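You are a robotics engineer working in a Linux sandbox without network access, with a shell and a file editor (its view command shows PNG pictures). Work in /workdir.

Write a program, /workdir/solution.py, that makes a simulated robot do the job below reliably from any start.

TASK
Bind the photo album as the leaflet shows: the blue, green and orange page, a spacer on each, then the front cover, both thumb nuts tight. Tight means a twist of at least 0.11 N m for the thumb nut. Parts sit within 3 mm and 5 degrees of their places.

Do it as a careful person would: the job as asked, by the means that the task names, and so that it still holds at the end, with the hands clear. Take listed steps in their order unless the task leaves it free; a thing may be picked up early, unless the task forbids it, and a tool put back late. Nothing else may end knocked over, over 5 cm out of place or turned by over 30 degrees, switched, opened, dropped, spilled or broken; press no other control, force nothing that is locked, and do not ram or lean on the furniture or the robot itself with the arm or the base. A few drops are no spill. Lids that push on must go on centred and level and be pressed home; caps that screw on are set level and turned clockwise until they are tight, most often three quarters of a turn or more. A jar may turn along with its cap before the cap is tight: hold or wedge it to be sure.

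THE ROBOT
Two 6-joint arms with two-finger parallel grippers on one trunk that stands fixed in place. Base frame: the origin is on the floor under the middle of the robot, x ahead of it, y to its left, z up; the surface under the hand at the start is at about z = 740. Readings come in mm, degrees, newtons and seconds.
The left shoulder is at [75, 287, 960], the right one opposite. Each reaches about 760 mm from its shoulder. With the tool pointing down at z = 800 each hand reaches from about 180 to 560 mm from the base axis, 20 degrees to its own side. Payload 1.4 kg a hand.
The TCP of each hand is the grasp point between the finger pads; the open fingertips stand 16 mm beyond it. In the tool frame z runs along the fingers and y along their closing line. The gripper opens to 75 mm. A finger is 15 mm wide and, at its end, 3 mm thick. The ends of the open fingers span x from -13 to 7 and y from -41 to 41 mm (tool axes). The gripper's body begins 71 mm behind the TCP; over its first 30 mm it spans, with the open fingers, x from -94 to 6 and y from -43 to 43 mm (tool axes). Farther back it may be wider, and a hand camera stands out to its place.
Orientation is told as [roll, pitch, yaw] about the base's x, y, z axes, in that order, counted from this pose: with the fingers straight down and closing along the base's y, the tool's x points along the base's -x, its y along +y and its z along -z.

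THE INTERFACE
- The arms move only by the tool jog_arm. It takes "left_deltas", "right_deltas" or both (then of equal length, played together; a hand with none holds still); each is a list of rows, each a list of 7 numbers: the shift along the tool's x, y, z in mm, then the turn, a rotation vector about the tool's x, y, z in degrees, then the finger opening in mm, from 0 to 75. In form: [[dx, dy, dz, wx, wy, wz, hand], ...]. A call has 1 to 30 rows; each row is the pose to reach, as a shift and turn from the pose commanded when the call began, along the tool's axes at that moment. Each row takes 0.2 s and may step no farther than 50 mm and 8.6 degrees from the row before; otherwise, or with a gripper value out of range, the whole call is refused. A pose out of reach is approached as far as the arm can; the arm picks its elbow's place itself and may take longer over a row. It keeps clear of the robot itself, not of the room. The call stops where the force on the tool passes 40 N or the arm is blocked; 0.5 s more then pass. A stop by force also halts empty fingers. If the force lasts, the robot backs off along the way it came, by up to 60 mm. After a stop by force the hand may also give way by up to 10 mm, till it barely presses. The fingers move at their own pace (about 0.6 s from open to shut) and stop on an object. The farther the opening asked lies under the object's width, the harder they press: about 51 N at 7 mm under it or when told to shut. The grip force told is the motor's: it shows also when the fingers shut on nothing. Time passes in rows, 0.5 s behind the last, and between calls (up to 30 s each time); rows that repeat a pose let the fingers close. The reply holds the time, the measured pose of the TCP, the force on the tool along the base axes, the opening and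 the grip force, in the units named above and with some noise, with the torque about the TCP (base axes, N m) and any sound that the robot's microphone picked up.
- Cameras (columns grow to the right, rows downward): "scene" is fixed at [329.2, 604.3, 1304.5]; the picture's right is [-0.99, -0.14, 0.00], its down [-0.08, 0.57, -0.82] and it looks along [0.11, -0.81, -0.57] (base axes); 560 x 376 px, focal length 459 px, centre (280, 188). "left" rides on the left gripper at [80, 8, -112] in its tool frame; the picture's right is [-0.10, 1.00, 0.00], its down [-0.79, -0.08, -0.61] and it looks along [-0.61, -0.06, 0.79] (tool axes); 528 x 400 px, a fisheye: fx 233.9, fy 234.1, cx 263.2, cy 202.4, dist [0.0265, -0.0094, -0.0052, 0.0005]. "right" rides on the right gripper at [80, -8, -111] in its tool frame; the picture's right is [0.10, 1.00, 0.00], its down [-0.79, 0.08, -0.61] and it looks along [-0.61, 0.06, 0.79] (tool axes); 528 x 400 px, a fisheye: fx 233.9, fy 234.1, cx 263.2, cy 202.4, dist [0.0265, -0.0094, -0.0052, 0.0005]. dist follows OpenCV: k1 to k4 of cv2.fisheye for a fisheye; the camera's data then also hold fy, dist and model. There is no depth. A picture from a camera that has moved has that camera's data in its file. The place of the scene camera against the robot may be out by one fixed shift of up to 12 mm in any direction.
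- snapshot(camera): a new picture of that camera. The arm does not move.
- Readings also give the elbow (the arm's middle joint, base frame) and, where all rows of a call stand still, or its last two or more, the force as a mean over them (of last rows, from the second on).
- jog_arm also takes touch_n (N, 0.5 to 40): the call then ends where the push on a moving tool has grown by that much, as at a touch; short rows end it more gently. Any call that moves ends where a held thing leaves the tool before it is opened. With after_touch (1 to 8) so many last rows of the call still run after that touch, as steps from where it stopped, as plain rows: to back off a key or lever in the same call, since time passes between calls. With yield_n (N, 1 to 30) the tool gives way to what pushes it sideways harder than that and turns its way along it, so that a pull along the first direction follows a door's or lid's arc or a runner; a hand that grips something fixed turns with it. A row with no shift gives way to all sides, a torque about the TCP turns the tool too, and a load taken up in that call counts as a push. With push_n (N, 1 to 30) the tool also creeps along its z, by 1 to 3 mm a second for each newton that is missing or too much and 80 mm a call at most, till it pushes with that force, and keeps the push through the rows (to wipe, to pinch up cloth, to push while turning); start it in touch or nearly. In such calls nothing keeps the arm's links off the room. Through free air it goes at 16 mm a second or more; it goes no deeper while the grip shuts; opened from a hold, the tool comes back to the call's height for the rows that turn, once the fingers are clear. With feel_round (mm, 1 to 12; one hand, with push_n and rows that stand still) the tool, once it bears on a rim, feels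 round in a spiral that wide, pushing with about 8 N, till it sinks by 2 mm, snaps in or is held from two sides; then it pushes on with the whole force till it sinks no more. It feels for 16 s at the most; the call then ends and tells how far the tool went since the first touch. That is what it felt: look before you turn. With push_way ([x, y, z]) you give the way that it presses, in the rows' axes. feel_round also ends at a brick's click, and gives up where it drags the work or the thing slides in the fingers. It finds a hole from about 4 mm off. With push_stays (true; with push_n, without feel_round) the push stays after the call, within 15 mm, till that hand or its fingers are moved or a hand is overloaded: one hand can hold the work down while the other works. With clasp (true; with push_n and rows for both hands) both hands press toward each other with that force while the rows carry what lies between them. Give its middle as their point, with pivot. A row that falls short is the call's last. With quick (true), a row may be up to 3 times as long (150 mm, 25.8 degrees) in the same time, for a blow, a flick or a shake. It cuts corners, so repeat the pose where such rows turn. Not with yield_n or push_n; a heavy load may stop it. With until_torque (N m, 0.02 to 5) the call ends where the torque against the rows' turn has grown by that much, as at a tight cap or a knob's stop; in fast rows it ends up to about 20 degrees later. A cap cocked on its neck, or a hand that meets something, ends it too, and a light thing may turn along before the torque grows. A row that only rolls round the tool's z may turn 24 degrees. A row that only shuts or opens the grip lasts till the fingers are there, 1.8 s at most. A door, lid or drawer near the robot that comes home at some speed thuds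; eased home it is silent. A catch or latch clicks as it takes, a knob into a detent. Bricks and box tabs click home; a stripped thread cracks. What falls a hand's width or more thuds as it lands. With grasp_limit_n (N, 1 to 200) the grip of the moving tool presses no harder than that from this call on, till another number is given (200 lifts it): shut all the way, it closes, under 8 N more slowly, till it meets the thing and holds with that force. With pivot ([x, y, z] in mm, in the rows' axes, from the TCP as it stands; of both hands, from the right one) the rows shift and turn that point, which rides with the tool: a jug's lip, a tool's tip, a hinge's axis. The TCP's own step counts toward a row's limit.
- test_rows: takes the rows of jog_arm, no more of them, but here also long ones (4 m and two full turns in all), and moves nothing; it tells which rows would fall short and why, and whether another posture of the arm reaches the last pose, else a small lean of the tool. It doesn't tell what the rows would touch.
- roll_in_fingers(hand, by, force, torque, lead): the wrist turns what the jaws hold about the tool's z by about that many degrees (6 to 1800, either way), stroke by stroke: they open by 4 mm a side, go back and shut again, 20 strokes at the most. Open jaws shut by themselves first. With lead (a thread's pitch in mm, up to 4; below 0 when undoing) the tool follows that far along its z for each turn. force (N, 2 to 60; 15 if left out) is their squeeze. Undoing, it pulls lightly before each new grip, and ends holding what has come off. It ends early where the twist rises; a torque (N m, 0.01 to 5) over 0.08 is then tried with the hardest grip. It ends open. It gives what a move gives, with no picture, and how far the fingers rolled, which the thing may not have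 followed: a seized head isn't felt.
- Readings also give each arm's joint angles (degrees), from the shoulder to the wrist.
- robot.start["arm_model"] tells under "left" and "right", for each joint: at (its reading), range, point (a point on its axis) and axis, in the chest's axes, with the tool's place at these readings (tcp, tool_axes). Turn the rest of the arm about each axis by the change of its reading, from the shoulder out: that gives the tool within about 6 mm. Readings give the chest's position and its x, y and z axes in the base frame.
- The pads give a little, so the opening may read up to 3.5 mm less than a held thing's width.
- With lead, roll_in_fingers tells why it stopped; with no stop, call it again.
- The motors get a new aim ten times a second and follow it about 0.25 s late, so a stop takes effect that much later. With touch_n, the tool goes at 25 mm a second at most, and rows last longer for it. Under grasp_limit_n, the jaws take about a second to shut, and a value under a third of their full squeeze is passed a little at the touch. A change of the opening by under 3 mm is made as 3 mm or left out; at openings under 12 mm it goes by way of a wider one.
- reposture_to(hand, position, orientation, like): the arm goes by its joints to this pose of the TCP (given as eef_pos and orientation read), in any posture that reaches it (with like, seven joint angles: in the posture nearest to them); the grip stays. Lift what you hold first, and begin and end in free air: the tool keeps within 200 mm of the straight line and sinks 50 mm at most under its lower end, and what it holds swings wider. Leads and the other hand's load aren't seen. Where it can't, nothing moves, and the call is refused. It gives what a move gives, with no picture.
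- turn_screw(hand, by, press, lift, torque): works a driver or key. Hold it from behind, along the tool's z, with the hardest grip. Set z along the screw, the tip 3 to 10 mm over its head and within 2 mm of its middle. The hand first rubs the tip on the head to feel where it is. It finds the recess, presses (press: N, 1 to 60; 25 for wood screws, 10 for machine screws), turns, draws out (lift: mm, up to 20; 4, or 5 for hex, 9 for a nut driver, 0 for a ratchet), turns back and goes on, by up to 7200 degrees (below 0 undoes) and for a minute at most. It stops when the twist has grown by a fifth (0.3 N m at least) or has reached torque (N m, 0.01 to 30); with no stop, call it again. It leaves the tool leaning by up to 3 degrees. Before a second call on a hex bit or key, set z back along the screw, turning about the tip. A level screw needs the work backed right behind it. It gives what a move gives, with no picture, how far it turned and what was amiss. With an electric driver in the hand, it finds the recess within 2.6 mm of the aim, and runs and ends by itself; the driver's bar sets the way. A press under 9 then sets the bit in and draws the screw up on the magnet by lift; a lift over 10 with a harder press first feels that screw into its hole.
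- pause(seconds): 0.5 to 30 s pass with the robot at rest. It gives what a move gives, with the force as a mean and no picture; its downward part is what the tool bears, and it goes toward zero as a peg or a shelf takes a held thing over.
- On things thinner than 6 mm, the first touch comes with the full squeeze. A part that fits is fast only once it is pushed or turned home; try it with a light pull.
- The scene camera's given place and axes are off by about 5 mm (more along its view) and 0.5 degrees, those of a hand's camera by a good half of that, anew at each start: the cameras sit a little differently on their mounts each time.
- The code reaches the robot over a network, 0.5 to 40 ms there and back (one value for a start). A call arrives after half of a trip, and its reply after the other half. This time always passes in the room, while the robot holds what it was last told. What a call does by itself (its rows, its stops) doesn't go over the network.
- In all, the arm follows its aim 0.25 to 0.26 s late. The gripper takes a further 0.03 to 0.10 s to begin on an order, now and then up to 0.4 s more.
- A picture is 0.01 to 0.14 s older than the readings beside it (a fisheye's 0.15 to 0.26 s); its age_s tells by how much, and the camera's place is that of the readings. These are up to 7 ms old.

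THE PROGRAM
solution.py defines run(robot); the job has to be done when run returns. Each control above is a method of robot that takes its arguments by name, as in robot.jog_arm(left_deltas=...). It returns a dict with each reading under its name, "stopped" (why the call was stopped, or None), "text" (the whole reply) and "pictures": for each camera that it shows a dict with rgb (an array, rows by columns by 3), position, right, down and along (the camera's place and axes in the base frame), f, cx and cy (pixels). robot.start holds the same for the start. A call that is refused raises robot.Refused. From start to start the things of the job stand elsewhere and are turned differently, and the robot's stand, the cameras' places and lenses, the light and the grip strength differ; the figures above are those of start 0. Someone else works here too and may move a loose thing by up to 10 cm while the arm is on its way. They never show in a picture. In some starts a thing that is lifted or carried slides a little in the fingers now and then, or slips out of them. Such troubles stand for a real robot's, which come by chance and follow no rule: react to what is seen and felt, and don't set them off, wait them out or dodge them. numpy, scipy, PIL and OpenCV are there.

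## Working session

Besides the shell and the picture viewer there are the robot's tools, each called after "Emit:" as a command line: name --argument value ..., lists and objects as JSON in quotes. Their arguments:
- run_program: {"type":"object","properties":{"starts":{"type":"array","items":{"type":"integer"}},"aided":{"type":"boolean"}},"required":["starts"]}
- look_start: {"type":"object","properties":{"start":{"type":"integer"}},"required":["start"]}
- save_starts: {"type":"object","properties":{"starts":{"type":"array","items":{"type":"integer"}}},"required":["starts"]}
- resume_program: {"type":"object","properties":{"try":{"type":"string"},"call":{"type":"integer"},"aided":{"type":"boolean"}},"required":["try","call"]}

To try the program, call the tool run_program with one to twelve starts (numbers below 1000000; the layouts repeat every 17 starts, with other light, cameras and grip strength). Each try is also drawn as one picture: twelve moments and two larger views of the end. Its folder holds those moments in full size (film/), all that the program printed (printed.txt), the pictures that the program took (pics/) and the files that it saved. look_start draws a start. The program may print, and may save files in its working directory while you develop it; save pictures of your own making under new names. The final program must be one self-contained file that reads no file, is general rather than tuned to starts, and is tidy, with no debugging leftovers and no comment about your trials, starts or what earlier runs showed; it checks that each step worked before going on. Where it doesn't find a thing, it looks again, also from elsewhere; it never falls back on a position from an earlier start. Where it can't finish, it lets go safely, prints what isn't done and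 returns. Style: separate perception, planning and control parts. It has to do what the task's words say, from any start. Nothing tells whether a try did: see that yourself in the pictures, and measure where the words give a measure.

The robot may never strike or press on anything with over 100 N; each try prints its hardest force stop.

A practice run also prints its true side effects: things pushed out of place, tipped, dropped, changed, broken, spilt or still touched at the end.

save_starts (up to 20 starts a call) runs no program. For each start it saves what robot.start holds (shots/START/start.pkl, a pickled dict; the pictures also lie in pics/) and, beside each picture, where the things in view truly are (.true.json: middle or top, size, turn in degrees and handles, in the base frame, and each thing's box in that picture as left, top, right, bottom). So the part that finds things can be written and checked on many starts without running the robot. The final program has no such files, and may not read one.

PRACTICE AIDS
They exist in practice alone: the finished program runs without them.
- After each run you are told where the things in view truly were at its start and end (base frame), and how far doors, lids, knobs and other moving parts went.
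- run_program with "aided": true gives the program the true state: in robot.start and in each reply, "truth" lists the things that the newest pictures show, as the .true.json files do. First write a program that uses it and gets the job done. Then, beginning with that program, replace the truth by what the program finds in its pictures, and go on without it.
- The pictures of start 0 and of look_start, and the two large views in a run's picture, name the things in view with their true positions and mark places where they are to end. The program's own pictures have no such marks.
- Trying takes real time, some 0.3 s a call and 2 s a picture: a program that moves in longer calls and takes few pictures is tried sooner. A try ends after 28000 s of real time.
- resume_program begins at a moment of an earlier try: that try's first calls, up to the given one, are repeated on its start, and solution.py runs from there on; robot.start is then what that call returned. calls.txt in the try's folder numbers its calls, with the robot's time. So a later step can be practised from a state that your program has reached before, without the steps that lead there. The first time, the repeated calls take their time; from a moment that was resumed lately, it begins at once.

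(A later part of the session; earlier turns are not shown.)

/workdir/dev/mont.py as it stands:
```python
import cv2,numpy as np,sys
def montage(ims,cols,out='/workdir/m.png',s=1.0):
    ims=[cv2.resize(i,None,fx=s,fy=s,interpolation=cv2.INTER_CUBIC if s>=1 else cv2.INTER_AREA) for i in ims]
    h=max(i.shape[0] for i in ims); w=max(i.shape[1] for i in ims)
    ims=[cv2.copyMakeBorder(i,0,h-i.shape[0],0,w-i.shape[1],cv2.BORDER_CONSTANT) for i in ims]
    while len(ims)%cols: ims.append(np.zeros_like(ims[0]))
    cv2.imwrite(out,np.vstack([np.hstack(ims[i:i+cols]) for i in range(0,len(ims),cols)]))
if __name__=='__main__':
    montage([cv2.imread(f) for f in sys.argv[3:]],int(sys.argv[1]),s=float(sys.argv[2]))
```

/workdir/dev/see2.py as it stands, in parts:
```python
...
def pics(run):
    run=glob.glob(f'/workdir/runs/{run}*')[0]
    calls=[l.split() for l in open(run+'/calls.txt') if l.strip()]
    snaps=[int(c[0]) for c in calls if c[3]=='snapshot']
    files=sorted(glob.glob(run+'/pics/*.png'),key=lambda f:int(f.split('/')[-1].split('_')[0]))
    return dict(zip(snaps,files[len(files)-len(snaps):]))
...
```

Emit:
run_program --starts '[500,501,502,503,504,505,506,507,508,509,510,511]'

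```text
start 500: the program ran to its end; ended at 983 s after 431 calls; force stops 0; side effects: none; picture: runs/034_start500/film.png
truly, at the start (base frame, mm): album page middle [562.0, 130.0, 762.0], turned -90.0 degrees; album spacer middle [414.0, -5.0, 753.0], turned -90.0 degrees; album page middle [562.0, 335.0, 762.0], turned -90.0 degrees; album spacer middle [414.0, -55.0, 753.0], turned -90.0 degrees; album page middle [412.0, 335.0, 762.0], turned -90.0 degrees; album spacer middle [414.0, -105.0, 753.0], turned -90.0 degrees; front cover middle [562.0, -60.0, 763.0], turned -90.0 degrees; thumb nut middle [379.0, -165.0, 755.0], turned -90.0 degrees; thumb nut middle [439.0, -165.0, 755.0], turned -90.0 degrees; back cover middle [414.0, 130.0, 775.0], turned -90.0 degrees; photo album project board middle [484.0, 120.0, 748.0], turned -90.0 degrees; yellow rainbow t-shirt middle [594.0, -399.0, 773.0], its own corners (two of the hem, then the upper outer ends) [[528.0, -402.0, 741.0], [584.0, -404.0, 741.0], [622.0, -497.0, 741.0], [537.0, -321.0, 746.0]], the middle of its top edge [677.0, -405.0, 742.0], 20% lying open
truly, at the end (base frame, mm): album page middle [414.0, 130.0, 759.0], turned -91.0 degrees; album spacer middle [415.0, 194.0, 760.0], turned -91.0 degrees; album page middle [414.0, 130.0, 771.0], turned -91.0 degrees; album spacer middle [415.0, 194.0, 772.0], turned -91.0 degrees; album page middle [414.0, 130.0, 783.0], turned -91.0 degrees; front cover middle [413.0, 130.0, 796.0], turned -91.0 degrees; thumb nut middle [382.0, 194.0, 799.0], turned -138.0 degrees; thumb nut middle [448.0, 194.0, 799.0], turned -130.0 degrees; back cover middle [414.0, 130.0, 775.0], turned -91.0 degrees; yellow rainbow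 t-shirt middle [594.0, -399.0, 773.0], its own corners (two of the hem, then the upper outer ends) [[528.0, -402.0, 741.0], [584.0, -404.0, 741.0], [622.0, -497.0, 741.0], [537.0, -321.0, 746.0]], the middle of its top edge [677.0, -405.0, 742.0], 20% lying open; photo album project board middle [484.0, 120.0, 748.0], turned -90.0 degrees
Trying to put on front: front is not where it should be
Trying to put on front: front is not where it should be
The album is bound.

start 501: the program ran to its end; ended at 874 s after 402 calls; force stops 0; side effects: none; picture: runs/034_start501/film.png
truly, at the start (base frame, mm): album page middle [512.0, 80.0, 762.0], turned -90.0 degrees; album spacer middle [364.0, -55.0, 753.0], turned -90.0 degrees; album page middle [512.0, 285.0, 762.0], turned -90.0 degrees; album spacer middle [364.0, -105.0, 753.0], turned -90.0 degrees; album page middle [362.0, 285.0, 762.0], turned -90.0 degrees; album spacer middle [364.0, -155.0, 753.0], turned -90.0 degrees; front cover middle [505.0, -96.0, 763.0], turned 78.0 degrees; thumb nut middle [329.0, -215.0, 755.0], turned -90.0 degrees; thumb nut middle [389.0, -215.0, 755.0], turned -90.0 degrees; back cover middle [364.0, 80.0, 775.0], turned -90.0 degrees; photo album project board middle [434.0, 70.0, 748.0], turned -90.0 degrees; photo album leaflet middle [721.0, 115.0, 873.0], turned -90.0 degrees
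truly, at the end (base frame, mm): album page middle [364.0, 80.0, 759.0], turned -90.0 degrees; album spacer middle [365.0, 144.0, 760.0], turned -90.0 degrees; album page middle [364.0, 81.0, 771.0], turned -91.0 degrees; album spacer middle [365.0, 144.0, 772.0], turned -91.0 degrees; album page middle [364.0, 80.0, 783.0], turned -91.0 degrees; front cover middle [364.0, 80.0, 796.0], turned -91.0 degrees; thumb nut middle [332.0, 144.0, 799.0], turned -139.0 degrees; thumb nut middle [398.0, 144.0, 799.0], turned -132.0 degrees; yellow rainbow t-shirt middle [544.0, -449.0, 773.0], its own corners (two of the hem, then the upper outer ends) [[478.0, -452.0, 741.0], [534.0, -454.0, 741.0], [572.0, -548.0, 741.0], [486.0, -371.0, 746.0]], the middle of its top edge [627.0, -455.0, 742.0], 20% lying open; back cover middle [364.0, 80.0, 775.0], turned -91.0 degrees; photo album project board middle [434.0, 70.0, 748.0], turned -90.0 degrees
Trying to put on spacer3: the right arm stopped in row 10 (right hand): the held thing left the tool; the commanded pose is now the measured one
The album is bound.

start 502: the program ran to its end; ended at 893 s after 404 calls; force stops 0; side effects: none; picture: runs/034_start502/film.png
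truly, at the start (base frame, mm): album page middle [562.0, 80.0, 762.0], turned -90.0 degrees; album spacer middle [414.0, -55.0, 753.0], turned -90.0 degrees; album page middle [562.0, 285.0, 762.0], turned -90.0 degrees; album spacer middle [414.0, -105.0, 753.0], turned -90.0 degrees; album page middle [412.0, 285.0, 762.0], turned -90.0 degrees; album spacer middle [414.0, -155.0, 753.0], turned -90.0 degrees; front cover middle [562.0, -110.0, 763.0], turned -90.0 degrees; thumb nut middle [387.0, -205.0, 755.0], turned 149.0 degrees; thumb nut middle [439.0, -215.0, 755.0], turned -90.0 degrees; back cover middle [414.0, 80.0, 775.0], turned -90.0 degrees; photo album project board middle [484.0, 70.0, 748.0], turned -90.0 degrees; yellow rainbow t-shirt middle [594.0, -449.0, 773.0], its own corners (two of the hem, then the upper outer ends) [[528.0, -452.0, 741.0], [584.0, -454.0, 741.0], [622.0, -548.0, 741.0], [536.0, -371.0, 746.0]], the middle of its top edge [677.0, -455.0, 742.0], 20% lying open
truly, at the end (base frame, mm): album page middle [415.0, 80.0, 759.0], turned -91.0 degrees; album spacer middle [415.0, 144.0, 760.0], turned -91.0 degrees; album page middle [414.0, 80.0, 771.0], turned -91.0 degrees; album spacer middle [415.0, 144.0, 772.0], turned -91.0 degrees; album page middle [415.0, 80.0, 783.0], turned -91.0 degrees; album spacer middle [415.0, 144.0, 784.0], turned -91.0 degrees; front cover middle [414.0, 80.0, 796.0], turned -91.0 degrees; thumb nut middle [382.0, 144.0, 799.0], turned 105.0 degrees; thumb nut middle [448.0, 144.0, 799.0], turned -127.0 degrees; yellow rainbow t-shirt middle [594.0, -449.0, 773.0], its own corners (two of the hem, then the upper outer ends) [[528.0, -452.0, 741.0], [584.0, -454.0, 741.0], [622.0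, -548.0, 741.0], [536.0, -371.0, 746.0]], the middle of its top edge [677.0, -455.0, 742.0], 20% lying open; back cover middle [414.0, 80.0, 775.0], turned -91.0 degrees
Trying to put on spacer3: spacer3 is not where it should be
The album is bound.

start 503: the program ran to its end; ended at 822 s after 369 calls; force stops 0; side effects: none; picture: runs/034_start503/film.png
truly, at the start (base frame, mm): album page middle [562.0, -70.0, 762.0], turned -90.0 degrees; album spacer middle [414.0, -205.0, 753.0], turned -90.0 degrees; album page middle [562.0, 135.0, 762.0], turned -90.0 degrees; album spacer middle [414.0, -255.0, 753.0], turned -90.0 degrees; album page middle [412.0, 135.0, 762.0], turned -90.0 degrees; album spacer middle [414.0, -305.0, 753.0], turned -90.0 degrees; front cover middle [562.0, -260.0, 763.0], turned -90.0 degrees; thumb nut middle [379.0, -365.0, 755.0], turned -90.0 degrees; thumb nut middle [439.0, -365.0, 755.0], turned -90.0 degrees; back cover middle [414.0, -70.0, 775.0], turned -90.0 degrees; photo album project board middle [484.0, -80.0, 748.0], turned -90.0 degrees
truly, at the end (base frame, mm): album page middle [415.0, -70.0, 759.0], turned -91.0 degrees; album spacer middle [416.0, -6.0, 760.0], turned -90.0 degrees; album page middle [415.0, -70.0, 771.0], turned -91.0 degrees; album spacer middle [416.0, -6.0, 772.0], turned -91.0 degrees; album page middle [415.0, -70.0, 783.0], turned -91.0 degrees; album spacer middle [416.0, -6.0, 784.0], turned -90.0 degrees; front cover middle [416.0, -69.0, 796.0], turned -90.0 degrees; thumb nut middle [382.0, -5.0, 799.0], turned -116.0 degrees; thumb nut middle [448.0, -6.0, 799.0], turned -100.0 degrees; back cover middle [414.0, -70.0, 775.0], turned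 -91.0 degrees; yellow rainbow t-shirt middle [594.0, -599.0, 773.0], its own corners (two of the hem, then the upper outer ends) [[528.0, -602.0, 741.0], [584.0, -604.0, 741.0], [622.0, -698.0, 741.0], [536.0, -521.0, 746.0]], the middle of its top edge [677.0, -605.0, 742.0], 20% lying open; photo album project board middle [484.0, -80.0, 748.0], turned -90.0 degrees
The album is bound.

start 504: the program ran to its end; ended at 787 s after 366 calls; force stops 0; side effects: none; picture: runs/034_start504/film.png
truly, at the start (base frame, mm): album page middle [512.0, -20.0, 762.0], turned -90.0 degrees; album spacer middle [364.0, -155.0, 753.0], turned -90.0 degrees; album page middle [512.0, 185.0, 762.0], turned -90.0 degrees; album spacer middle [364.0, -205.0, 753.0], turned -90.0 degrees; album page middle [362.0, 185.0, 762.0], turned -90.0 degrees; album spacer middle [364.0, -255.0, 753.0], turned -90.0 degrees; front cover middle [512.0, -210.0, 763.0], turned -90.0 degrees; thumb nut middle [314.0, -332.0, 755.0], turned -165.0 degrees; thumb nut middle [403.0, -328.0, 755.0], turned -172.0 degrees; back cover middle [364.0, -20.0, 775.0], turned -90.0 degrees; photo album project board middle [434.0, -30.0, 748.0], turned -90.0 degrees
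truly, at the end (base frame, mm): album page middle [364.0, -20.0, 759.0], turned -91.0 degrees; album spacer middle [365.0, 44.0, 760.0], turned -91.0 degrees; album page middle [364.0, -20.0, 771.0], turned -91.0 degrees; album spacer middle [365.0, 44.0, 772.0], turned -91.0 degrees; album page middle [364.0, -20.0, 783.0], turned -91.0 degrees; front cover middle [364.0, -20.0, 796.0], turned -90.0 degrees; thumb nut middle [332.0, 44.0, 799.0], turned 180.0 degrees; thumb nut middle [398.0, 44.0, 799.0], turned -158.0 degrees; yellow rainbow t-shirt middle [544.0, -549.0, 773.0], its own corners (two of the hem, then the upper outer ends) [[478.0, -552.0, 741.0], [534.0, -554.0, 741.0], [572.0, -648.0, 741.0], [486.0, -471.0, 746.0]], the middle of its top edge [627.0, -555.0, 742.0], 20% lying open; back cover middle [364.0, -20.0, 775.0], turned -91.0 degrees; photo album project board middle [434.0, -30.0, 748.0], turned -90.0 degrees
The album is bound.

start 505: the program ran to its end; ended at 883 s after 387 calls; force stops 0; side effects: none; picture: runs/034_start505/film.png
truly, at the start (base frame, mm): album page middle [562.0, -20.0, 762.0], turned -90.0 degrees; album spacer middle [414.0, -155.0, 753.0], turned -90.0 degrees; album page middle [562.0, 185.0, 762.0], turned -90.0 degrees; album spacer middle [414.0, -205.0, 753.0], turned -90.0 degrees; album page middle [412.0, 185.0, 762.0], turned -90.0 degrees; album spacer middle [414.0, -255.0, 753.0], turned -90.0 degrees; front cover middle [562.0, -210.0, 763.0], turned -90.0 degrees; thumb nut middle [379.0, -315.0, 755.0], turned -90.0 degrees; thumb nut middle [439.0, -315.0, 755.0], turned -90.0 degrees; back cover middle [414.0, -20.0, 775.0], turned -90.0 degrees;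 photo album project board middle [484.0, -30.0, 748.0], turned -90.0 degrees
truly, at the end (base frame, mm): album page middle [414.0, -21.0, 759.0], turned -91.0 degrees; album spacer middle [415.0, 43.0, 760.0], turned -91.0 degrees; album page middle [415.0, -21.0, 771.0], turned -91.0 degrees; album spacer middle [415.0, 43.0, 772.0], turned -91.0 degrees; album page middle [414.0, -20.0, 783.0], turned -91.0 degrees; album spacer middle [416.0, 43.0, 784.0], turned -91.0 degrees; front cover middle [415.0, -20.0, 796.0], turned -90.0 degrees; thumb nut middle [382.0, 44.0, 799.0], turned -107.0 degrees; thumb nut middle [448.0, 44.0, 799.0], turned -149.0 degrees; yellow rainbow t-shirt middle [594.0, -549.0, 773.0], its own corners (two of the hem, then the upper outer ends) [[528.0, -552.0, 741.0], [584.0, -554.0, 741.0], [622.0, -648.0, 741.0], [536.0, -471.0, 746.0]], the middle of its top edge [677.0, -555.0, 742.0], 20% lying open
The album is bound.

start 506: the program ran to its end; ended at 822 s after 381 calls; force stops 0; side effects: none; picture: runs/034_start506/film.png
truly, at the start (base frame, mm): album page middle [462.0, 80.0, 762.0], turned -90.0 degrees; album spacer middle [314.0, -55.0, 753.0], turned -90.0 degrees; album page middle [462.0, 285.0, 762.0], turned -90.0 degrees; album spacer middle [314.0, -105.0, 753.0], turned -90.0 degrees; album page middle [312.0, 285.0, 762.0], turned -90.0 degrees; album spacer middle [314.0, -155.0, 753.0], turned -90.0 degrees; front cover middle [462.0, -110.0, 763.0], turned -90.0 degrees; thumb nut middle [302.0, -211.0, 755.0], turned 33.0 degrees; thumb nut middle [339.0, -215.0, 755.0], turned -90.0 degrees; back cover middle [314.0, 80.0, 775.0], turned -90.0 degrees; photo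 album project board middle [384.0, 70.0, 748.0], turned -90.0 degrees; photo album leaflet middle [663.0, 108.0, 873.0], turned -86.0 degrees
truly, at the end (base frame, mm): album page middle [314.0, 80.0, 759.0], turned -90.0 degrees; album spacer middle [315.0, 144.0, 760.0], turned -90.0 degrees; album page middle [315.0, 79.0, 771.0], turned -91.0 degrees; album spacer middle [316.0, 144.0, 772.0], turned -91.0 degrees; album page middle [315.0, 80.0, 783.0], turned -91.0 degrees; front cover middle [314.0, 79.0, 796.0], turned -91.0 degrees; thumb nut middle [282.0, 144.0, 799.0], turned 87.0 degrees; thumb nut middle [348.0, 144.0, 799.0], turned -114.0 degrees; yellow rainbow t-shirt middle [494.0, -449.0, 773.0], its own corners (two of the hem, then the upper outer ends) [[428.0, -452.0, 741.0], [484.0, -454.0, 741.0], [522.0, -547.0, 741.0], [436.0, -371.0, 746.0]], the middle of its top edge [577.0, -455.0, 742.0], 20% lying open; back cover middle [314.0, 80.0, 775.0], turned -91.0 degrees; photo album project board middle [384.0, 70.0, 748.0], turned -90.0 degrees
The album is bound.

start 507: the program ran to its end; ended at 830 s after 373 calls; force stops 0; side effects: none; picture: runs/034_start507/film.png
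truly, at the start (base frame, mm): album page middle [462.0, 30.0, 762.0], turned -90.0 degrees; album spacer middle [314.0, -105.0, 753.0], turned -90.0 degrees; album page middle [462.0, 235.0, 762.0], turned -90.0 degrees; album spacer middle [314.0, -155.0, 753.0], turned -90.0 degrees; album page middle [312.0, 235.0, 762.0], turned -90.0 degrees; album spacer middle [314.0, -205.0, 753.0], turned -90.0 degrees; front cover middle [473.0, -173.0, 763.0], turned 65.0 degrees; thumb nut middle [279.0, -265.0, 755.0], turned -90.0 degrees; thumb nut middle [339.0, -265.0, 755.0], turned -90.0 degrees; back cover middle [314.0, 30.0, 775.0], turned -90.0 degrees; photo album project board middle [384.0, 20.0, 748.0], turned -90.0 degrees; photo album leaflet middle [671.0, 47.0, 873.0], turned -90.0 degrees
truly, at the end (base frame, mm): album page middle [315.0, 30.0, 759.0], turned -90.0 degrees; album spacer middle [315.0, 94.0, 760.0], turned -90.0 degrees; album page middle [314.0, 30.0, 771.0], turned -91.0 degrees; album spacer middle [315.0, 93.0, 772.0], turned -91.0 degrees; album page middle [314.0, 30.0, 783.0], turned -91.0 degrees; front cover middle [314.0, 30.0, 796.0], turned -90.0 degrees; thumb nut middle [282.0, 94.0, 799.0], turned -2.0 degrees; thumb nut middle [348.0, 94.0, 799.0], turned -70.0 degrees; yellow rainbow t-shirt middle [494.0, -499.0, 773.0], its own corners (two of the hem, then the upper outer ends) [[428.0, -502.0, 741.0], [484.0, -504.0, 741.0], [522.0, -597.0, 741.0], [436.0, -421.0, 746.0]], the middle of its top edge [577.0, -505.0, 742.0], 20% lying open; back cover middle [314.0, 30.0, 775.0], turned -91.0 degrees
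The album is bound.

start 508: the program ran to its end; ended at 884 s after 414 calls; force stops 0; side effects: none; picture: runs/034_start508/film.png
truly, at the start (base frame, mm): album page middle [512.0, 80.0, 762.0], turned -90.0 degrees; album spacer middle [364.0, -55.0, 753.0], turned -90.0 degrees; album page middle [512.0, 285.0, 762.0], turned -90.0 degrees; album spacer middle [364.0, -105.0, 753.0], turned -90.0 degrees; album page middle [362.0, 285.0, 762.0], turned -90.0 degrees; album spacer middle [364.0, -155.0, 753.0], turned -90.0 degrees; front cover middle [512.0, -110.0, 763.0], turned -90.0 degrees; thumb nut middle [319.0, -220.0, 755.0], turned -90.0 degrees; thumb nut middle [389.0, -215.0, 755.0], turned -90.0 degrees; back cover middle [364.0, 80.0, 775.0], turned -90.0 degrees; photo album project board middle [434.0, 70.0, 748.0], turned -90.0 degrees; photo album leaflet middle [706.0, 27.0, 873.0], turned -88.0 degrees
truly, at the end (base frame, mm): album page middle [365.0, 80.0, 759.0], turned -91.0 degrees; album spacer middle [365.0, 144.0, 760.0], turned -91.0 degrees; album page middle [364.0, 80.0, 771.0], turned -91.0 degrees; album spacer middle [366.0, 144.0, 772.0], turned -91.0 degrees; album page middle [364.0, 80.0, 783.0], turned -91.0 degrees; front cover middle [364.0, 79.0, 796.0], turned -91.0 degrees; thumb nut middle [332.0, 144.0, 799.0], turned -155.0 degrees; thumb nut middle [398.0, 144.0, 799.0], turned -138.0 degrees; yellow rainbow t-shirt middle [544.0, -449.0, 773.0], its own corners (two of the hem, then the upper outer ends) [[478.0, -452.0, 741.0], [534.0, -454.0, 741.0], [572.0, -548.0, 741.0], [486.0, -371.0, 746.0]], the middle of its top edge [627.0, -455.0, 742.0], 20% lying open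; back cover middle [364.0, 80.0, 775.0], turned -91.0 degrees; photo album project board middle [434.0, 70.0, 748.0], turned -90.0 degrees
The album is bound.

start 509: the program ran to its end; ended at 3144 s after 1231 calls; force stops 0; side effects: none; picture: runs/034_start509/film.png
truly, at the start (base frame, mm): album page middle [462.0, 30.0, 762.0], turned -90.0 degrees; album spacer middle [314.0, -105.0, 753.0], turned -90.0 degrees; album page middle [462.0, 235.0, 762.0], turned -90.0 degrees; album spacer middle [314.0, -155.0, 753.0], turned -90.0 degrees; album page middle [312.0, 235.0, 762.0], turned -90.0 degrees; album spacer middle [314.0, -205.0, 753.0], turned -90.0 degrees; front cover middle [462.0, -160.0, 763.0], turned -90.0 degrees; thumb nut middle [296.0, -275.0, 755.0], turned -67.0 degrees; thumb nut middle [339.0, -265.0, 755.0], turned -90.0 degrees; back cover middle [314.0, 30.0, 775.0], turned -90.0 degrees; photo album project board middle [384.0, 20.0, 748.0], turned -90.0 degrees; photo album leaflet middle [655.0, 68.0, 873.0], turned -89.0 degrees
truly, at the end (base frame, mm): album page middle [316.0, 28.0, 759.0], turned -90.0 degrees; album page middle [316.0, 29.0, 771.0], turned -89.0 degrees; album page middle [316.0, 29.0, 783.0], turned -90.0 degrees; front cover middle [316.0, 29.0, 796.0], turned -90.0 degrees; thumb nut middle [282.0, 93.0, 799.0], turned -89.0 degrees; thumb nut middle [348.0, 92.0, 799.0], turned -22.0 degrees; yellow rainbow t-shirt middle [494.0, -499.0, 773.0], its own corners (two of the hem, then the upper outer ends) [[428.0, -502.0, 741.0], [484.0, -504.0, 741.0], [522.0, -597.0, 741.0], [436.0, -421.0, 746.0]], the middle of its top edge [577.0, -505.0, 742.0], 20%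 lying open; back cover middle [315.0, 29.0, 775.0], turned -90.0 degrees
Trying to put on nut1: the right arm stopped in row 10 (right hand): the held thing left the tool; the commanded pose is now the measured one
Trying to put on nut2: nut2 is not where it should be
Trying to put on nut2: the right arm stopped in row 11 (right hand): the held thing left the tool; the commanded pose is now the measured one
Trying to tighten nut2: nut2 is not where it should be
Trying to tighten nut2: the fingers have lost the nut
Not done: tighten nut2, try nut1 once more

start 510: the program ran to its end; ended at 845 s after 374 calls; force stops 0; side effects: none; picture: runs/034_start510/film.png
truly, at the start (base frame, mm): album page middle [562.0, -70.0, 762.0], turned -90.0 degrees; album spacer middle [414.0, -205.0, 753.0], turned -90.0 degrees; album page middle [562.0, 135.0, 762.0], turned -90.0 degrees; album spacer middle [414.0, -255.0, 753.0], turned -90.0 degrees; album page middle [412.0, 135.0, 762.0], turned -90.0 degrees; album spacer middle [414.0, -305.0, 753.0], turned -90.0 degrees; front cover middle [562.0, -260.0, 763.0], turned -90.0 degrees; thumb nut middle [379.0, -365.0, 755.0], turned -90.0 degrees; thumb nut middle [439.0, -365.0, 755.0], turned -90.0 degrees; back cover middle [414.0, -70.0, 775.0], turned -90.0 degrees; photo album project board middle [484.0, -80.0, 748.0], turned -90.0 degrees
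truly, at the end (base frame, mm): album page middle [415.0, -71.0, 759.0], turned -91.0 degrees; album spacer middle [416.0, -7.0, 760.0], turned -91.0 degrees; album page middle [415.0, -71.0, 771.0], turned -90.0 degrees; album spacer middle [416.0, -7.0, 772.0], turned -90.0 degrees; album page middle [415.0, -70.0, 783.0], turned -90.0 degrees; album spacer middle [415.0, -6.0, 784.0], turned -90.0 degrees; front cover middle [415.0, -70.0, 796.0], turned -90.0 degrees; thumb nut middle [382.0, -6.0, 799.0], turned -106.0 degrees; thumb nut middle [448.0, -6.0, 799.0], turned -95.0 degrees; back cover middle [414.0, -70.0, 775.0], turned -91.0 degrees; yellow rainbow t-shirt middle [594.0, -599.0, 773.0], its own corners (two of the hem, then the upper outer ends) [[528.0, -602.0, 741.0], [584.0, -604.0, 741.0], [622.0, -698.0, 741.0], [536.0, -521.0, 746.0]], the middle of its top edge [677.0, -605.0, 742.0], 20% lying open; photo album project board middle [484.0, -80.0, 748.0], turned -90.0 degrees
Trying to put on spacer2: spacer2 is not where it should be
The album is bound.

start 511: the program ran to its end; ended at 806 s after 371 calls; force stops 0; side effects: none; picture: runs/034_start511/film.png
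truly, at the start (base frame, mm): album page middle [512.0, 30.0, 762.0], turned -90.0 degrees; album spacer middle [364.0, -105.0, 753.0], turned -90.0 degrees; album page middle [512.0, 235.0, 762.0], turned -90.0 degrees; album spacer middle [364.0, -155.0, 753.0], turned -90.0 degrees; album page middle [362.0, 235.0, 762.0], turned -90.0 degrees; album spacer middle [364.0, -205.0, 753.0], turned -90.0 degrees; front cover middle [512.0, -160.0, 763.0], turned -90.0 degrees; thumb nut middle [329.0, -265.0, 755.0], turned -90.0 degrees; thumb nut middle [389.0, -265.0, 755.0], turned -90.0 degrees; back cover middle [364.0, 30.0, 775.0], turned -90.0 degrees; photo album project board middle [434.0, 20.0, 748.0], turned -90.0 degrees
truly, at the end (base frame, mm): album page middle [364.0, 30.0, 759.0], turned -90.0 degrees; album spacer middle [365.0, 94.0, 760.0], turned -91.0 degrees; album page middle [364.0, 30.0, 771.0], turned -91.0 degrees; album spacer middle [364.0, 94.0, 772.0], turned -91.0 degrees; album page middle [364.0, 30.0, 783.0], turned -91.0 degrees; album spacer middle [365.0, 94.0, 784.0], turned -91.0 degrees; front cover middle [365.0, 30.0, 796.0], turned -91.0 degrees; thumb nut middle [332.0, 94.0, 799.0], turned -84.0 degrees; thumb nut middle [398.0, 93.0, 799.0], turned -129.0 degrees; yellow rainbow t-shirt middle [544.0, -499.0, 773.0], its own corners (two of the hem, then the upper outer ends) [[478.0, -502.0, 741.0], [534.0, -504.0, 741.0], [572.0, -598.0, 741.0], [486.0, -421.0, 746.0]], the middle of its top edge [627.0, -505.0, 742.0], 20% lying open; back cover middle [364.0, 30.0, 775.0], turned -91.0 degrees
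The album is bound.
```

```bash
cd /workdir/runs/034_start509; ls; cat printed.txt; ls pics | wc -l; wc -l calls.txt; sed -n 215,340p calls.txt | cut -c1-220
```

```text
calls.txt
film
film.png
pics
printed.txt
solution.py
Trying to put on nut1: the right arm stopped in row 10 (right hand): the held thing left the tool; the commanded pose is now the measured one
Trying to put on nut2: nut2 is not where it should be
Trying to put on nut2: the right arm stopped in row 11 (right hand): the held thing left the tool; the commanded pose is now the measured one
Trying to tighten nut2: nut2 is not where it should be
Trying to tighten nut2: the fingers have lost the nut
Not done: tighten nut2, try nut1 once more
346
1231 calls.txt
215 449.8 s jog_arm
216 449.9 s snapshot
217 455.8 s jog_arm
218 455.9 s snapshot
219 457.5 s jog_arm
220 457.6 s snapshot
221 459.0 s jog_arm
222 461.0 s jog_arm
223 461.0 s snapshot
224 465.0 s jog_arm
225 465.1 s snapshot
226 476.3 s jog_arm
227 476.3 s snapshot
228 479.9 s jog_arm
229 479.9 s snapshot
230 483.7 s jog_arm
231 483.7 s snapshot
232 485.2 s jog_arm
233 485.3 s snapshot
234 488.4 s jog_arm
235 490.7 s jog_arm
236 491.6 s jog_arm
237 492.8 s jog_arm
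238 496.4 s jog_arm
239 500.8 s jog_arm
240 500.9 s snapshot
241 512.7 s jog_arm
242 519.3 s jog_arm
243 520.0 s jog_arm
244 520.1 s snapshot
245 523.9 s jog_arm
246 523.9 s snapshot
247 525.9 s jog_arm
248 525.9 s snapshot
249 529.0 s jog_arm
250 535.6 s jog_arm
251 535.6 s snapshot
252 540.5 s jog_arm
253 540.6 s snapshot
254 544.7 s jog_arm
255 544.7 s snapshot
256 548.8 s jog_arm
257 548.8 s snapshot
258 553.0 s jog_arm
259 553.0 s snapshot
260 555.9 s jog_arm
261 555.9 s snapshot
262 561.9 s jog_arm
263 561.9 s snapshot
264 566.6 s jog_arm
265 567.7 s jog_arm
266 569.5 s jog_arm
267 569.5 s snapshot
268 575.2 s jog_arm
269 581.8 s jog_arm
270 582.5 s jog_arm
271 582.6 s snapshot
272 586.2 s jog_arm
273 586.2 s snapshot
274 590.0 s jog_arm
275 590.0 s snapshot
276 591.5 s jog_arm
277 592.7 s jog_arm
278 593.8 s jog_arm
279 595.0 s jog_arm
280 596.1 s jog_arm
281 597.2 s jog_arm
282 598.4 s jog_arm
283 599.5 s jog_arm
284 601.1 s jog_arm
285 604.6 s jog_arm
286 607.4 s jog_arm
287 610.9 s jog_arm
288 613.6 s jog_arm
289 617.5 s jog_arm
290 620.3 s jog_arm
291 625.1 s jog_arm
292 627.8 s jog_arm
293 631.4 s jog_arm
294 634.1 s jog_arm
295 638.5 s jog_arm
296 641.4 s jog_arm
297 645.0 s jog_arm
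298 647.8 s jog_arm
299 652.1 s jog_arm
300 654.9 s jog_arm
301 658.4 s jog_arm
302 661.2 s jog_arm
303 665.5 s jog_arm
304 668.1 s jog_arm
305 672.1 s jog_arm
306 674.9 s jog_arm
307 677.2 s jog_arm
308 679.0 s jog_arm
309 680.1 s jog_arm
310 681.2 s jog_arm
311 682.4 s jog_arm
312 683.5 s jog_arm
313 684.6 s jog_arm
314 685.8 s jog_arm
315 686.9 s jog_arm
316 688.1 s jog_arm
317 689.2 s jog_arm
318 690.4 s jog_arm
319 691.5 s jog_arm
320 692.6 s jog_arm
321 694.4 s jog_arm
322 694.4 s snapshot
323 700.0 s jog_arm
324 705.4 s jog_arm
325 705.4 s snapshot
326 707.2 s jog_arm
327 708.3 s jog_arm
328 710.3 s jog_arm
329 712.7 s jog_arm
330 712.8 s snapshot
331 725.9 s jog_arm
332 725.9 s snapshot
333 729.7 s jog_arm
334 729.7 s snapshot
335 731.4 s jog_arm
336 731.5 s snapshot
337 734.2 s jog_arm
338 735.2 s jog_arm
339 736.3 s jog_arm
340 740.7 s jog_arm
```

View /workdir/runs/034_start509/film.png

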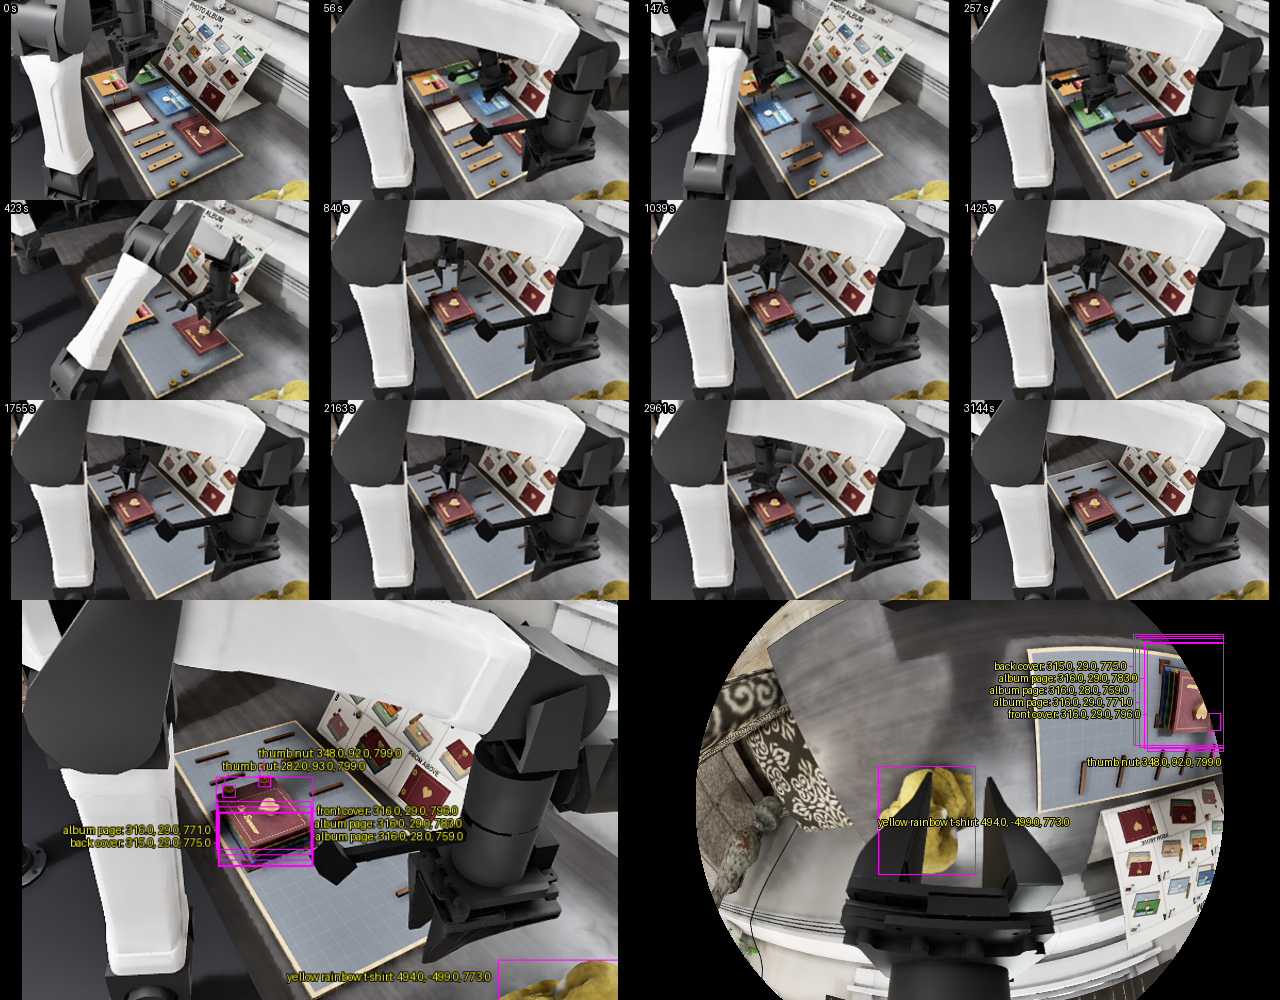

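```bash
cd /workdir/runs/034_start509; awk 'NR>=330{ if($4=="snapshot") printf "\n%s %s S ", $1,$2; else printf "j"}' calls.txt | cut -c1-200; echo; ls pics | tail -70 | tr '\n' ' '; cat /workdir/dev/see2.py; cat /workdir/dev/x12.py; cat /workdir/dev/trace.py
```

```text
330 712.8 S j
332 725.9 S j
334 729.7 S j
336 731.5 S jjjj
341 740.8 S j
343 754.0 S j
345 757.8 S j
347 761.7 S j
349 765.7 S j
351 767.2 S jjj
355 779.3 S j
357 784.6 S j
359 789.0 S j
361 793.3 S j
363 797.7 S j
365 800.4 S j
367 806.4 S j
369 812.4 S j
371 815.0 S jjj
375 823.3 S jjj
379 836.9 S jjjj
384 845.0 S j
386 852.3 S j
388 856.2 S j
390 860.2 S jjjjjjjjjjjjjjjjjjjjjjjjjjjjjjjjjjjjjjjjjjjjjjjjjjjjjjjjjjjjjjjjjjjjjjjjjjjjjjjjjjjjjjjjj
480 1107.4 S j
482 1112.2 S j
484 1115.9 S jjjjjjjjjjjjjjjjjjjjjjjjjjjjjjjjjjjjjjjjjjjjjjjjjjjjjjjjjjjjjjjjjjjjjjjjjjjjjjj
564 1338.9 S j
566 1342.7 S jjjjjjjjjjjjjjjjjjjjjjjjjjjjjjjjjjjjjjjjjjjjjjjjjjjjjjjjjjjjjjjjjjjjjjjjjjjjjjjjjjjjjjjjj
656 1589.2 S j
658 1594.0 S j
660 1597.8 S j
662 1601.7 S jjjjjjjjjjjjjjjjjjjjjjjjjjjjjjjjjjjjjjjjjjjjjjjjjjjjjjjjjjjjjjjjjjjjjjjjjjjjjjjjjjjjjjjjj
752 1847.2 S j
754 1851.9 S j
756 1855.6 S jjjjjjjjjjjjjjjjjjjjjjjjjjjjjjjjjjjjjjjjjjjjjjjjjjjjjjjjjjjjjjjjjjjjjjjjjjjjjjjjjjjjjjjjj
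846 2101.7 S j
848 2106.6 S j
850 2110.4 S j
852 2114.4 S j
854 2118.4 S j
856 2122.4 S jjjjjjjjjjjjjjjjjjjjjjjjjjjjjjjjjjjjjjjjjjjjjjjjjjjjjjjjjjjjjjjjjjjjjjjjjjjjjjjjjjjjjjjjj
946 2369.8 S j
948 2374.5 S j
950 2378.4 S jjjjjjjjjjjjjjjjjjjjjjjjjjjjjjjjjjjjjjjjjjjjjjjjjjjjjjjjjjjjjjjjjjjjjjjjjjjjjjjjjjjjjjjjj
1040 2625.7 S j
1042 2630.4 S j
1044 2634.2 S jjjjjjjjjjjjjjjjjjjjjjjjjjjjjjjjjjjjjjjjjjjjjjjjjjjjjjjjjjjjjjjjjjjjjjjjjjjjjjjjjjjjjjjjj
1134 2880.5 S j
1136 2885.2 S j
1138 2888.9 S j
1140 2892.9 S jjjjjjjjjjjjjjjjjjjjjjjjjjjjjjjjjjjjjjjjjjjjjjjjjjjjjjjjjjjjjjjjjjjjjjjjjjjjjjjjjjjjjjjjj
1230 3139.7 S j

395_right.json 395_right.png 397_right.json 397_right.png 401_right.json 401_right.png 403_right.json 403_right.png 405_right.json 405_right.png 407_right.json 407_right.png 410_right.json 410_right.png 412_right.json 412_right.png 414_right.json 414_right.png 416_right.json 416_right.png 418_right.json 418_right.png 422_right.json 422_right.png 426_left.json 426_left.png 432_left.json 432_left.png 434_left.json 434_left.png 436_left.json 436_left.png 438_left.json 438_left.png 533_left.json 533_left.png 535_left.json 535_left.png 537_left.json 537_left.png 620_left.json 620_left.png 622_left.json 622_left.png 716_left.json 716_left.png 718_left.json 718_left.png 720_left.json 720_left.png 722_left.json 722_left.png 814_left.json 814_left.png 817_left.json 817_left.png 819_left.json 819_left.png 911_left.json 911_left.png 913_left.json 913_left.png 915_left.json 915_left.png 917_left.json 917_left.png 919_left.json 919_left.png 921_left.json 921_left.png # see2.py RUN cols scale call call ...   (pictures by calls.txt numbers; works for final builds)
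import sys,glob,json,cv2,numpy as np
sys.path.insert(0,'/workdir/dev')
from mont import montage
def pics(run):
    run=glob.glob(f'/workdir/runs/{run}*')[0]
    calls=[l.split() for l in open(run+'/calls.txt') if l.strip()]
    snaps=[int(c[0]) for c in calls if c[3]=='snapshot']
    files=sorted(glob.glob(run+'/pics/*.png'),key=lambda f:int(f.split('/')[-1].split('_')[0]))
    return dict(zip(snaps,files[len(files)-len(snaps):]))
if __name__=='__main__':
    P=pics(sys.argv[1]); ims=[]
    for c in sys.argv[4:]:
        im=cv2.imread(P[int(c)])[20:330,50:480].copy(); cv2.putText(im,c,(5,15),0,0.5,(0,255,255),1); ims.append(im)
    montage(ims,int(sys.argv[2]),s=float(sys.argv[3]))
def run(robot):
    try:
        job,steps=resume(robot,'029_start422',51,57)
        job.scene.unsure.add('spacer1')
        job.run(steps[:1])
    except Exception:
        say(traceback.format_exc()); raise
    finally:
        dump()
import pickle, time, traceback
LOG = []
CALLS = [0]
CLOCK = [0.0]
TRUTH = [[]]
def trace(tag, arm, reply, **more):
    if tag in ('jog', 'snapshot'):
        CALLS[0] += 1
    entry = dict(tag=tag, call=CALLS[0], **more)
    if arm is not None:
        entry.update(side=arm.side, joints=arm.joints, aim=arm.aim, pose=arm.pose, opening=arm.opening, mount=arm.gripper.mount)
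    if reply is not None:
        entry['reply'] = {k: v for k, v in reply.items() if k not in ('pictures',)}
        CLOCK[0] = reply.get('t', 0); TRUTH[0] = reply.get('truth', [])
        if reply.get('stopped'): say('STOP', reply['stopped'], arm.pose[:3, 3])
        for line in reply.get('text', '').split('\n'):
            if 'sound' in line.lower() or 'heard' in line.lower(): say('SOUND', line)
    LOG.append(entry)
def truth_of(word):
    return [(t['centre'], t['yaw'], t['tilt']) for t in TRUTH[0] if word in t['name'] and t['centre'][2] > 770]
_print = print
DETAIL = []
def print(*a):
    _print(f'[{CALLS[0]} {CLOCK[0]:.0f}s]', *a)
    DETAIL.append(' '.join(map(str, (f'[{CALLS[0]} {CLOCK[0]:.0f}s] PRINT', *a))))
def say(*a):
    with np.printoptions(precision=2, suppress=True, linewidth=300):
        DETAIL.append(' '.join(map(str, [f'[{CALLS[0]} {CLOCK[0]:.0f}s]', *[round(float(x), 2) if isinstance(x, (float, np.floating)) else x for x in a]])))
    with open('detail.txt', 'a') as f:
        f.write('\n'.join(DETAIL) + '\n'); DETAIL.clear()
def report_look(scene, arm, fit, spreads, needed, unseen, count, support):
    shown = list(spreads)
    stats = {n: np.r_[fit.support(n), fit.resemblance(n)] for n in spreads}
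    words = ['  look', arm.side[0], 'cam', difference(fit.camera, fit.start['camera']).round(1), 'room', count, support]
    for n in shown: words += ['|', n, difference(fit.poses[n], fit.start[n]).round(1), stats[n], 'UNSEEN' if n in unseen else '']
    say(*words)
    trace('look', arm, None, poses=dict(fit.poses), before=dict(fit.start), camera=fit.camera, held=scene.held, stats=stats, needed=needed, room=(count, support))
CANDS = []
def note_candidate(name, fit, spread, score, strange):
    pose = fit.poses[name]; stats = np.r_[fit.support(name), fit.resemblance(name), strange]
    CANDS.append((name, pose, stats, spread is THREADED, fit.start[name]))
    if score > 1.15 and not QUIET[0]: say('  candidate', name, pose[:3, 3], yaw_of(pose), tilt_of(pose), stats)
QUIET = [False]
def dump():
    say('end')
    pickle.dump(LOG, open('log.pkl', 'wb'))
def checkpoint(job, left):
    state = dict(calls=CALLS[0], left=left, scene=vars(job.scene), active=job.arms.index(job.arm), turned=job.turned,
                 arms=[{**{k: v for k, v in vars(a).items() if k not in ('robot', 'first_view')}, 'chain': vars(a.chain), 'bias': {k: v for k, v in vars(a.bias).items() if k != 'chain'}, 'gripper': vars(a.gripper)} for a in job.arms])
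    pickle.dump(state, open(f'state{CALLS[0]}.pkl', 'wb'))
    say('checkpoint')
def restore(robot, path):
    state = pickle.load(open(path, 'rb'))
    job = Job.__new__(Job); job.robot = robot; job.scene = Scene(); vars(job.scene).update(state['scene']); job.arms = []
    for s in state['arms']:
        a = Arm.__new__(Arm); a.robot = robot
        a.chain = Chain.__new__(Chain); vars(a.chain).update(s.pop('chain'))
        a.bias = Bias(a.chain); vars(a.bias).update(s.pop('bias'))
        a.gripper = Gripper(None); vars(a.gripper).update(s.pop('gripper'))
        vars(a).update(s); job.arms.append(a)
    job.arm = job.arms[state['active']]; job.turned = state['turned']; job.tried = {name: [] for name in ALBUM}; job.searches = dict.fromkeys(KIT, 0)
    CALLS[0] = state['calls']
    return job, job.steps()[-state['left']:]
def resume(robot, run, state, call):
    job, steps = restore(robot, f'/workdir/runs/{run}/state{state}.pkl'); CALLS[0] = call
    L = [e for e in pickle.load(open(f'/workdir/runs/{run}/log.pkl', 'rb')) if e['call'] <= call]
    for a in job.arms:
        a.note(robot.start); last = [e for e in L if e['tag'] == 'jog' and e['side'] == a.side][-1]
        a.aim = last['aim']; a.grip = a.opening
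        if last['call'] > state: a.parked = False; job.arm = a
    return job, steps
```

```bash
cd /workdir/dev; export OMP_NUM_THREADS=1 OPENBLAS_NUM_THREADS=1; python see2.py 034_start509 4 0.9 336 341 343 351 355 365 367 369 371 375 379 384 390 480 484 564
```

```text
(no output)
```

View /workdir/m.png

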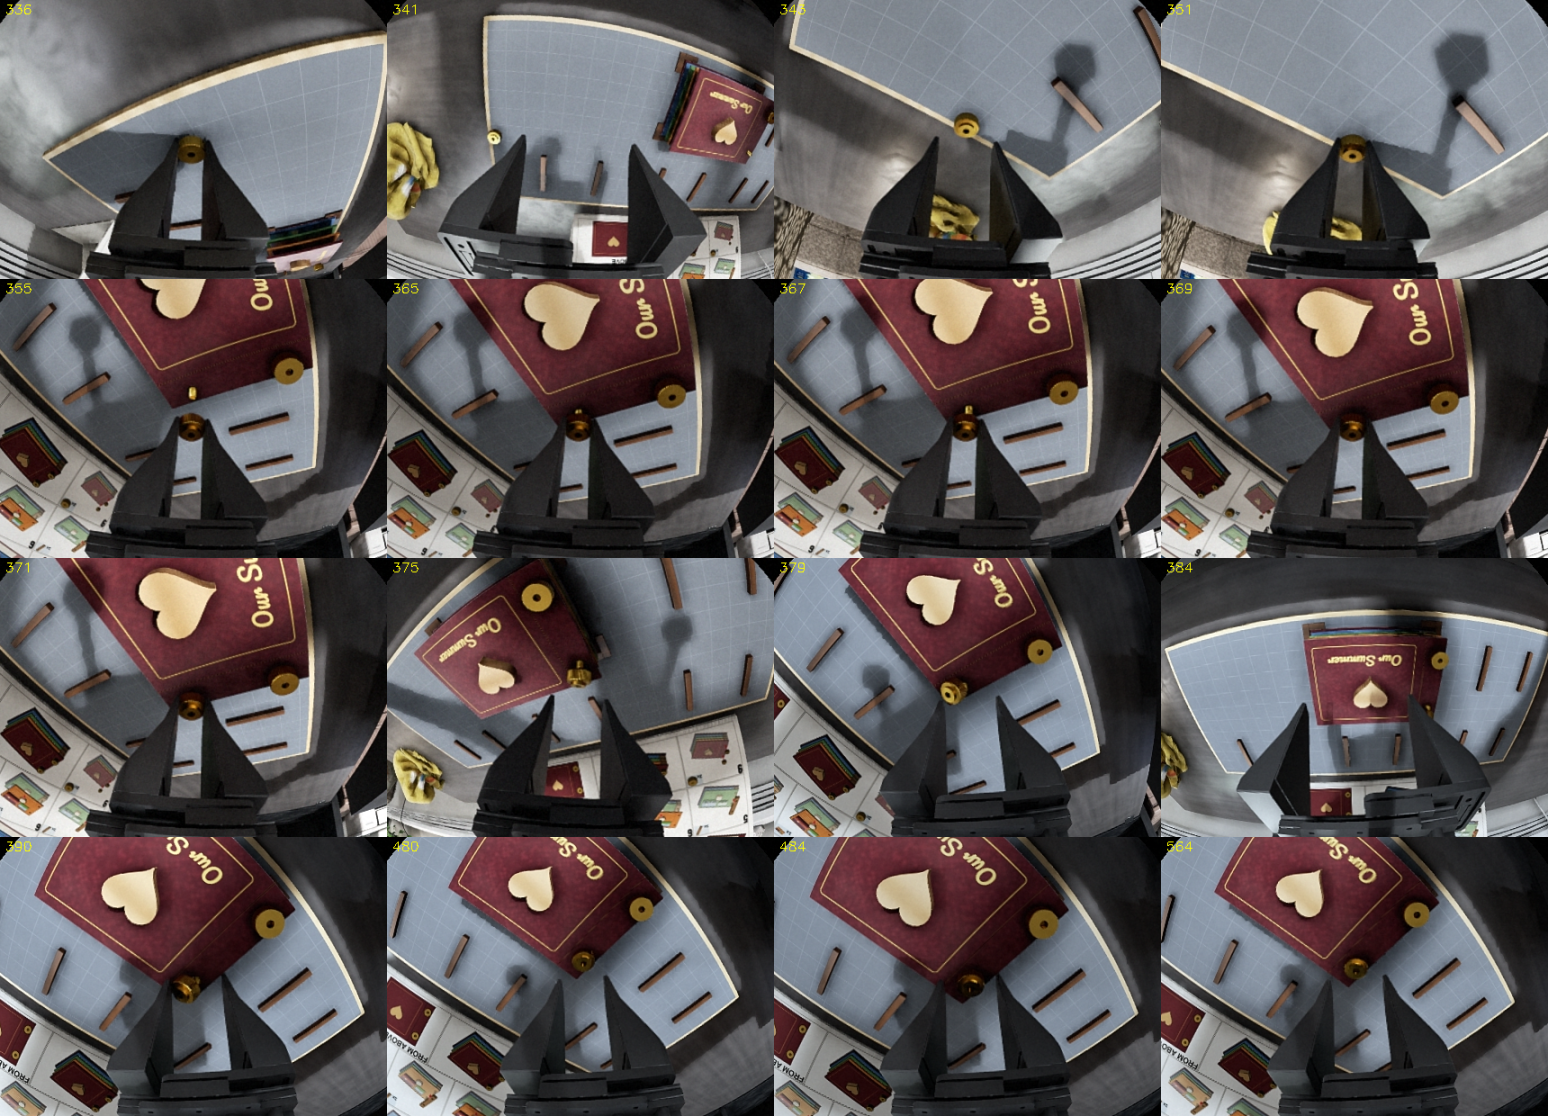

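```bash
cd /workdir/dev; cat > t81.py <<'E'
import sys,cv2,numpy as np
from see2 import pics
from mont import montage
P=pics('034_start509'); ims=[]
for c,(x,y) in {336:(262,186),341:(168,172),343:(264,160),345:(264,175),351:(263,186),355:(263,175),375:(263,148),379:(250,168),390:(257,188),480:(268,158),564:(267,163),1230:(267,160)}.items():
    im=cv2.imread(P[c])[y-32:y+32,x-32:x+32]; im=cv2.resize(im,None,fx=5,fy=5,interpolation=cv2.INTER_CUBIC); cv2.putText(im,str(c),(5,15),0,0.5,(0,255,255),1); ims.append(im)
montage(ims,4,s=1)
E
python t81.py
```

```text
(no output)
```

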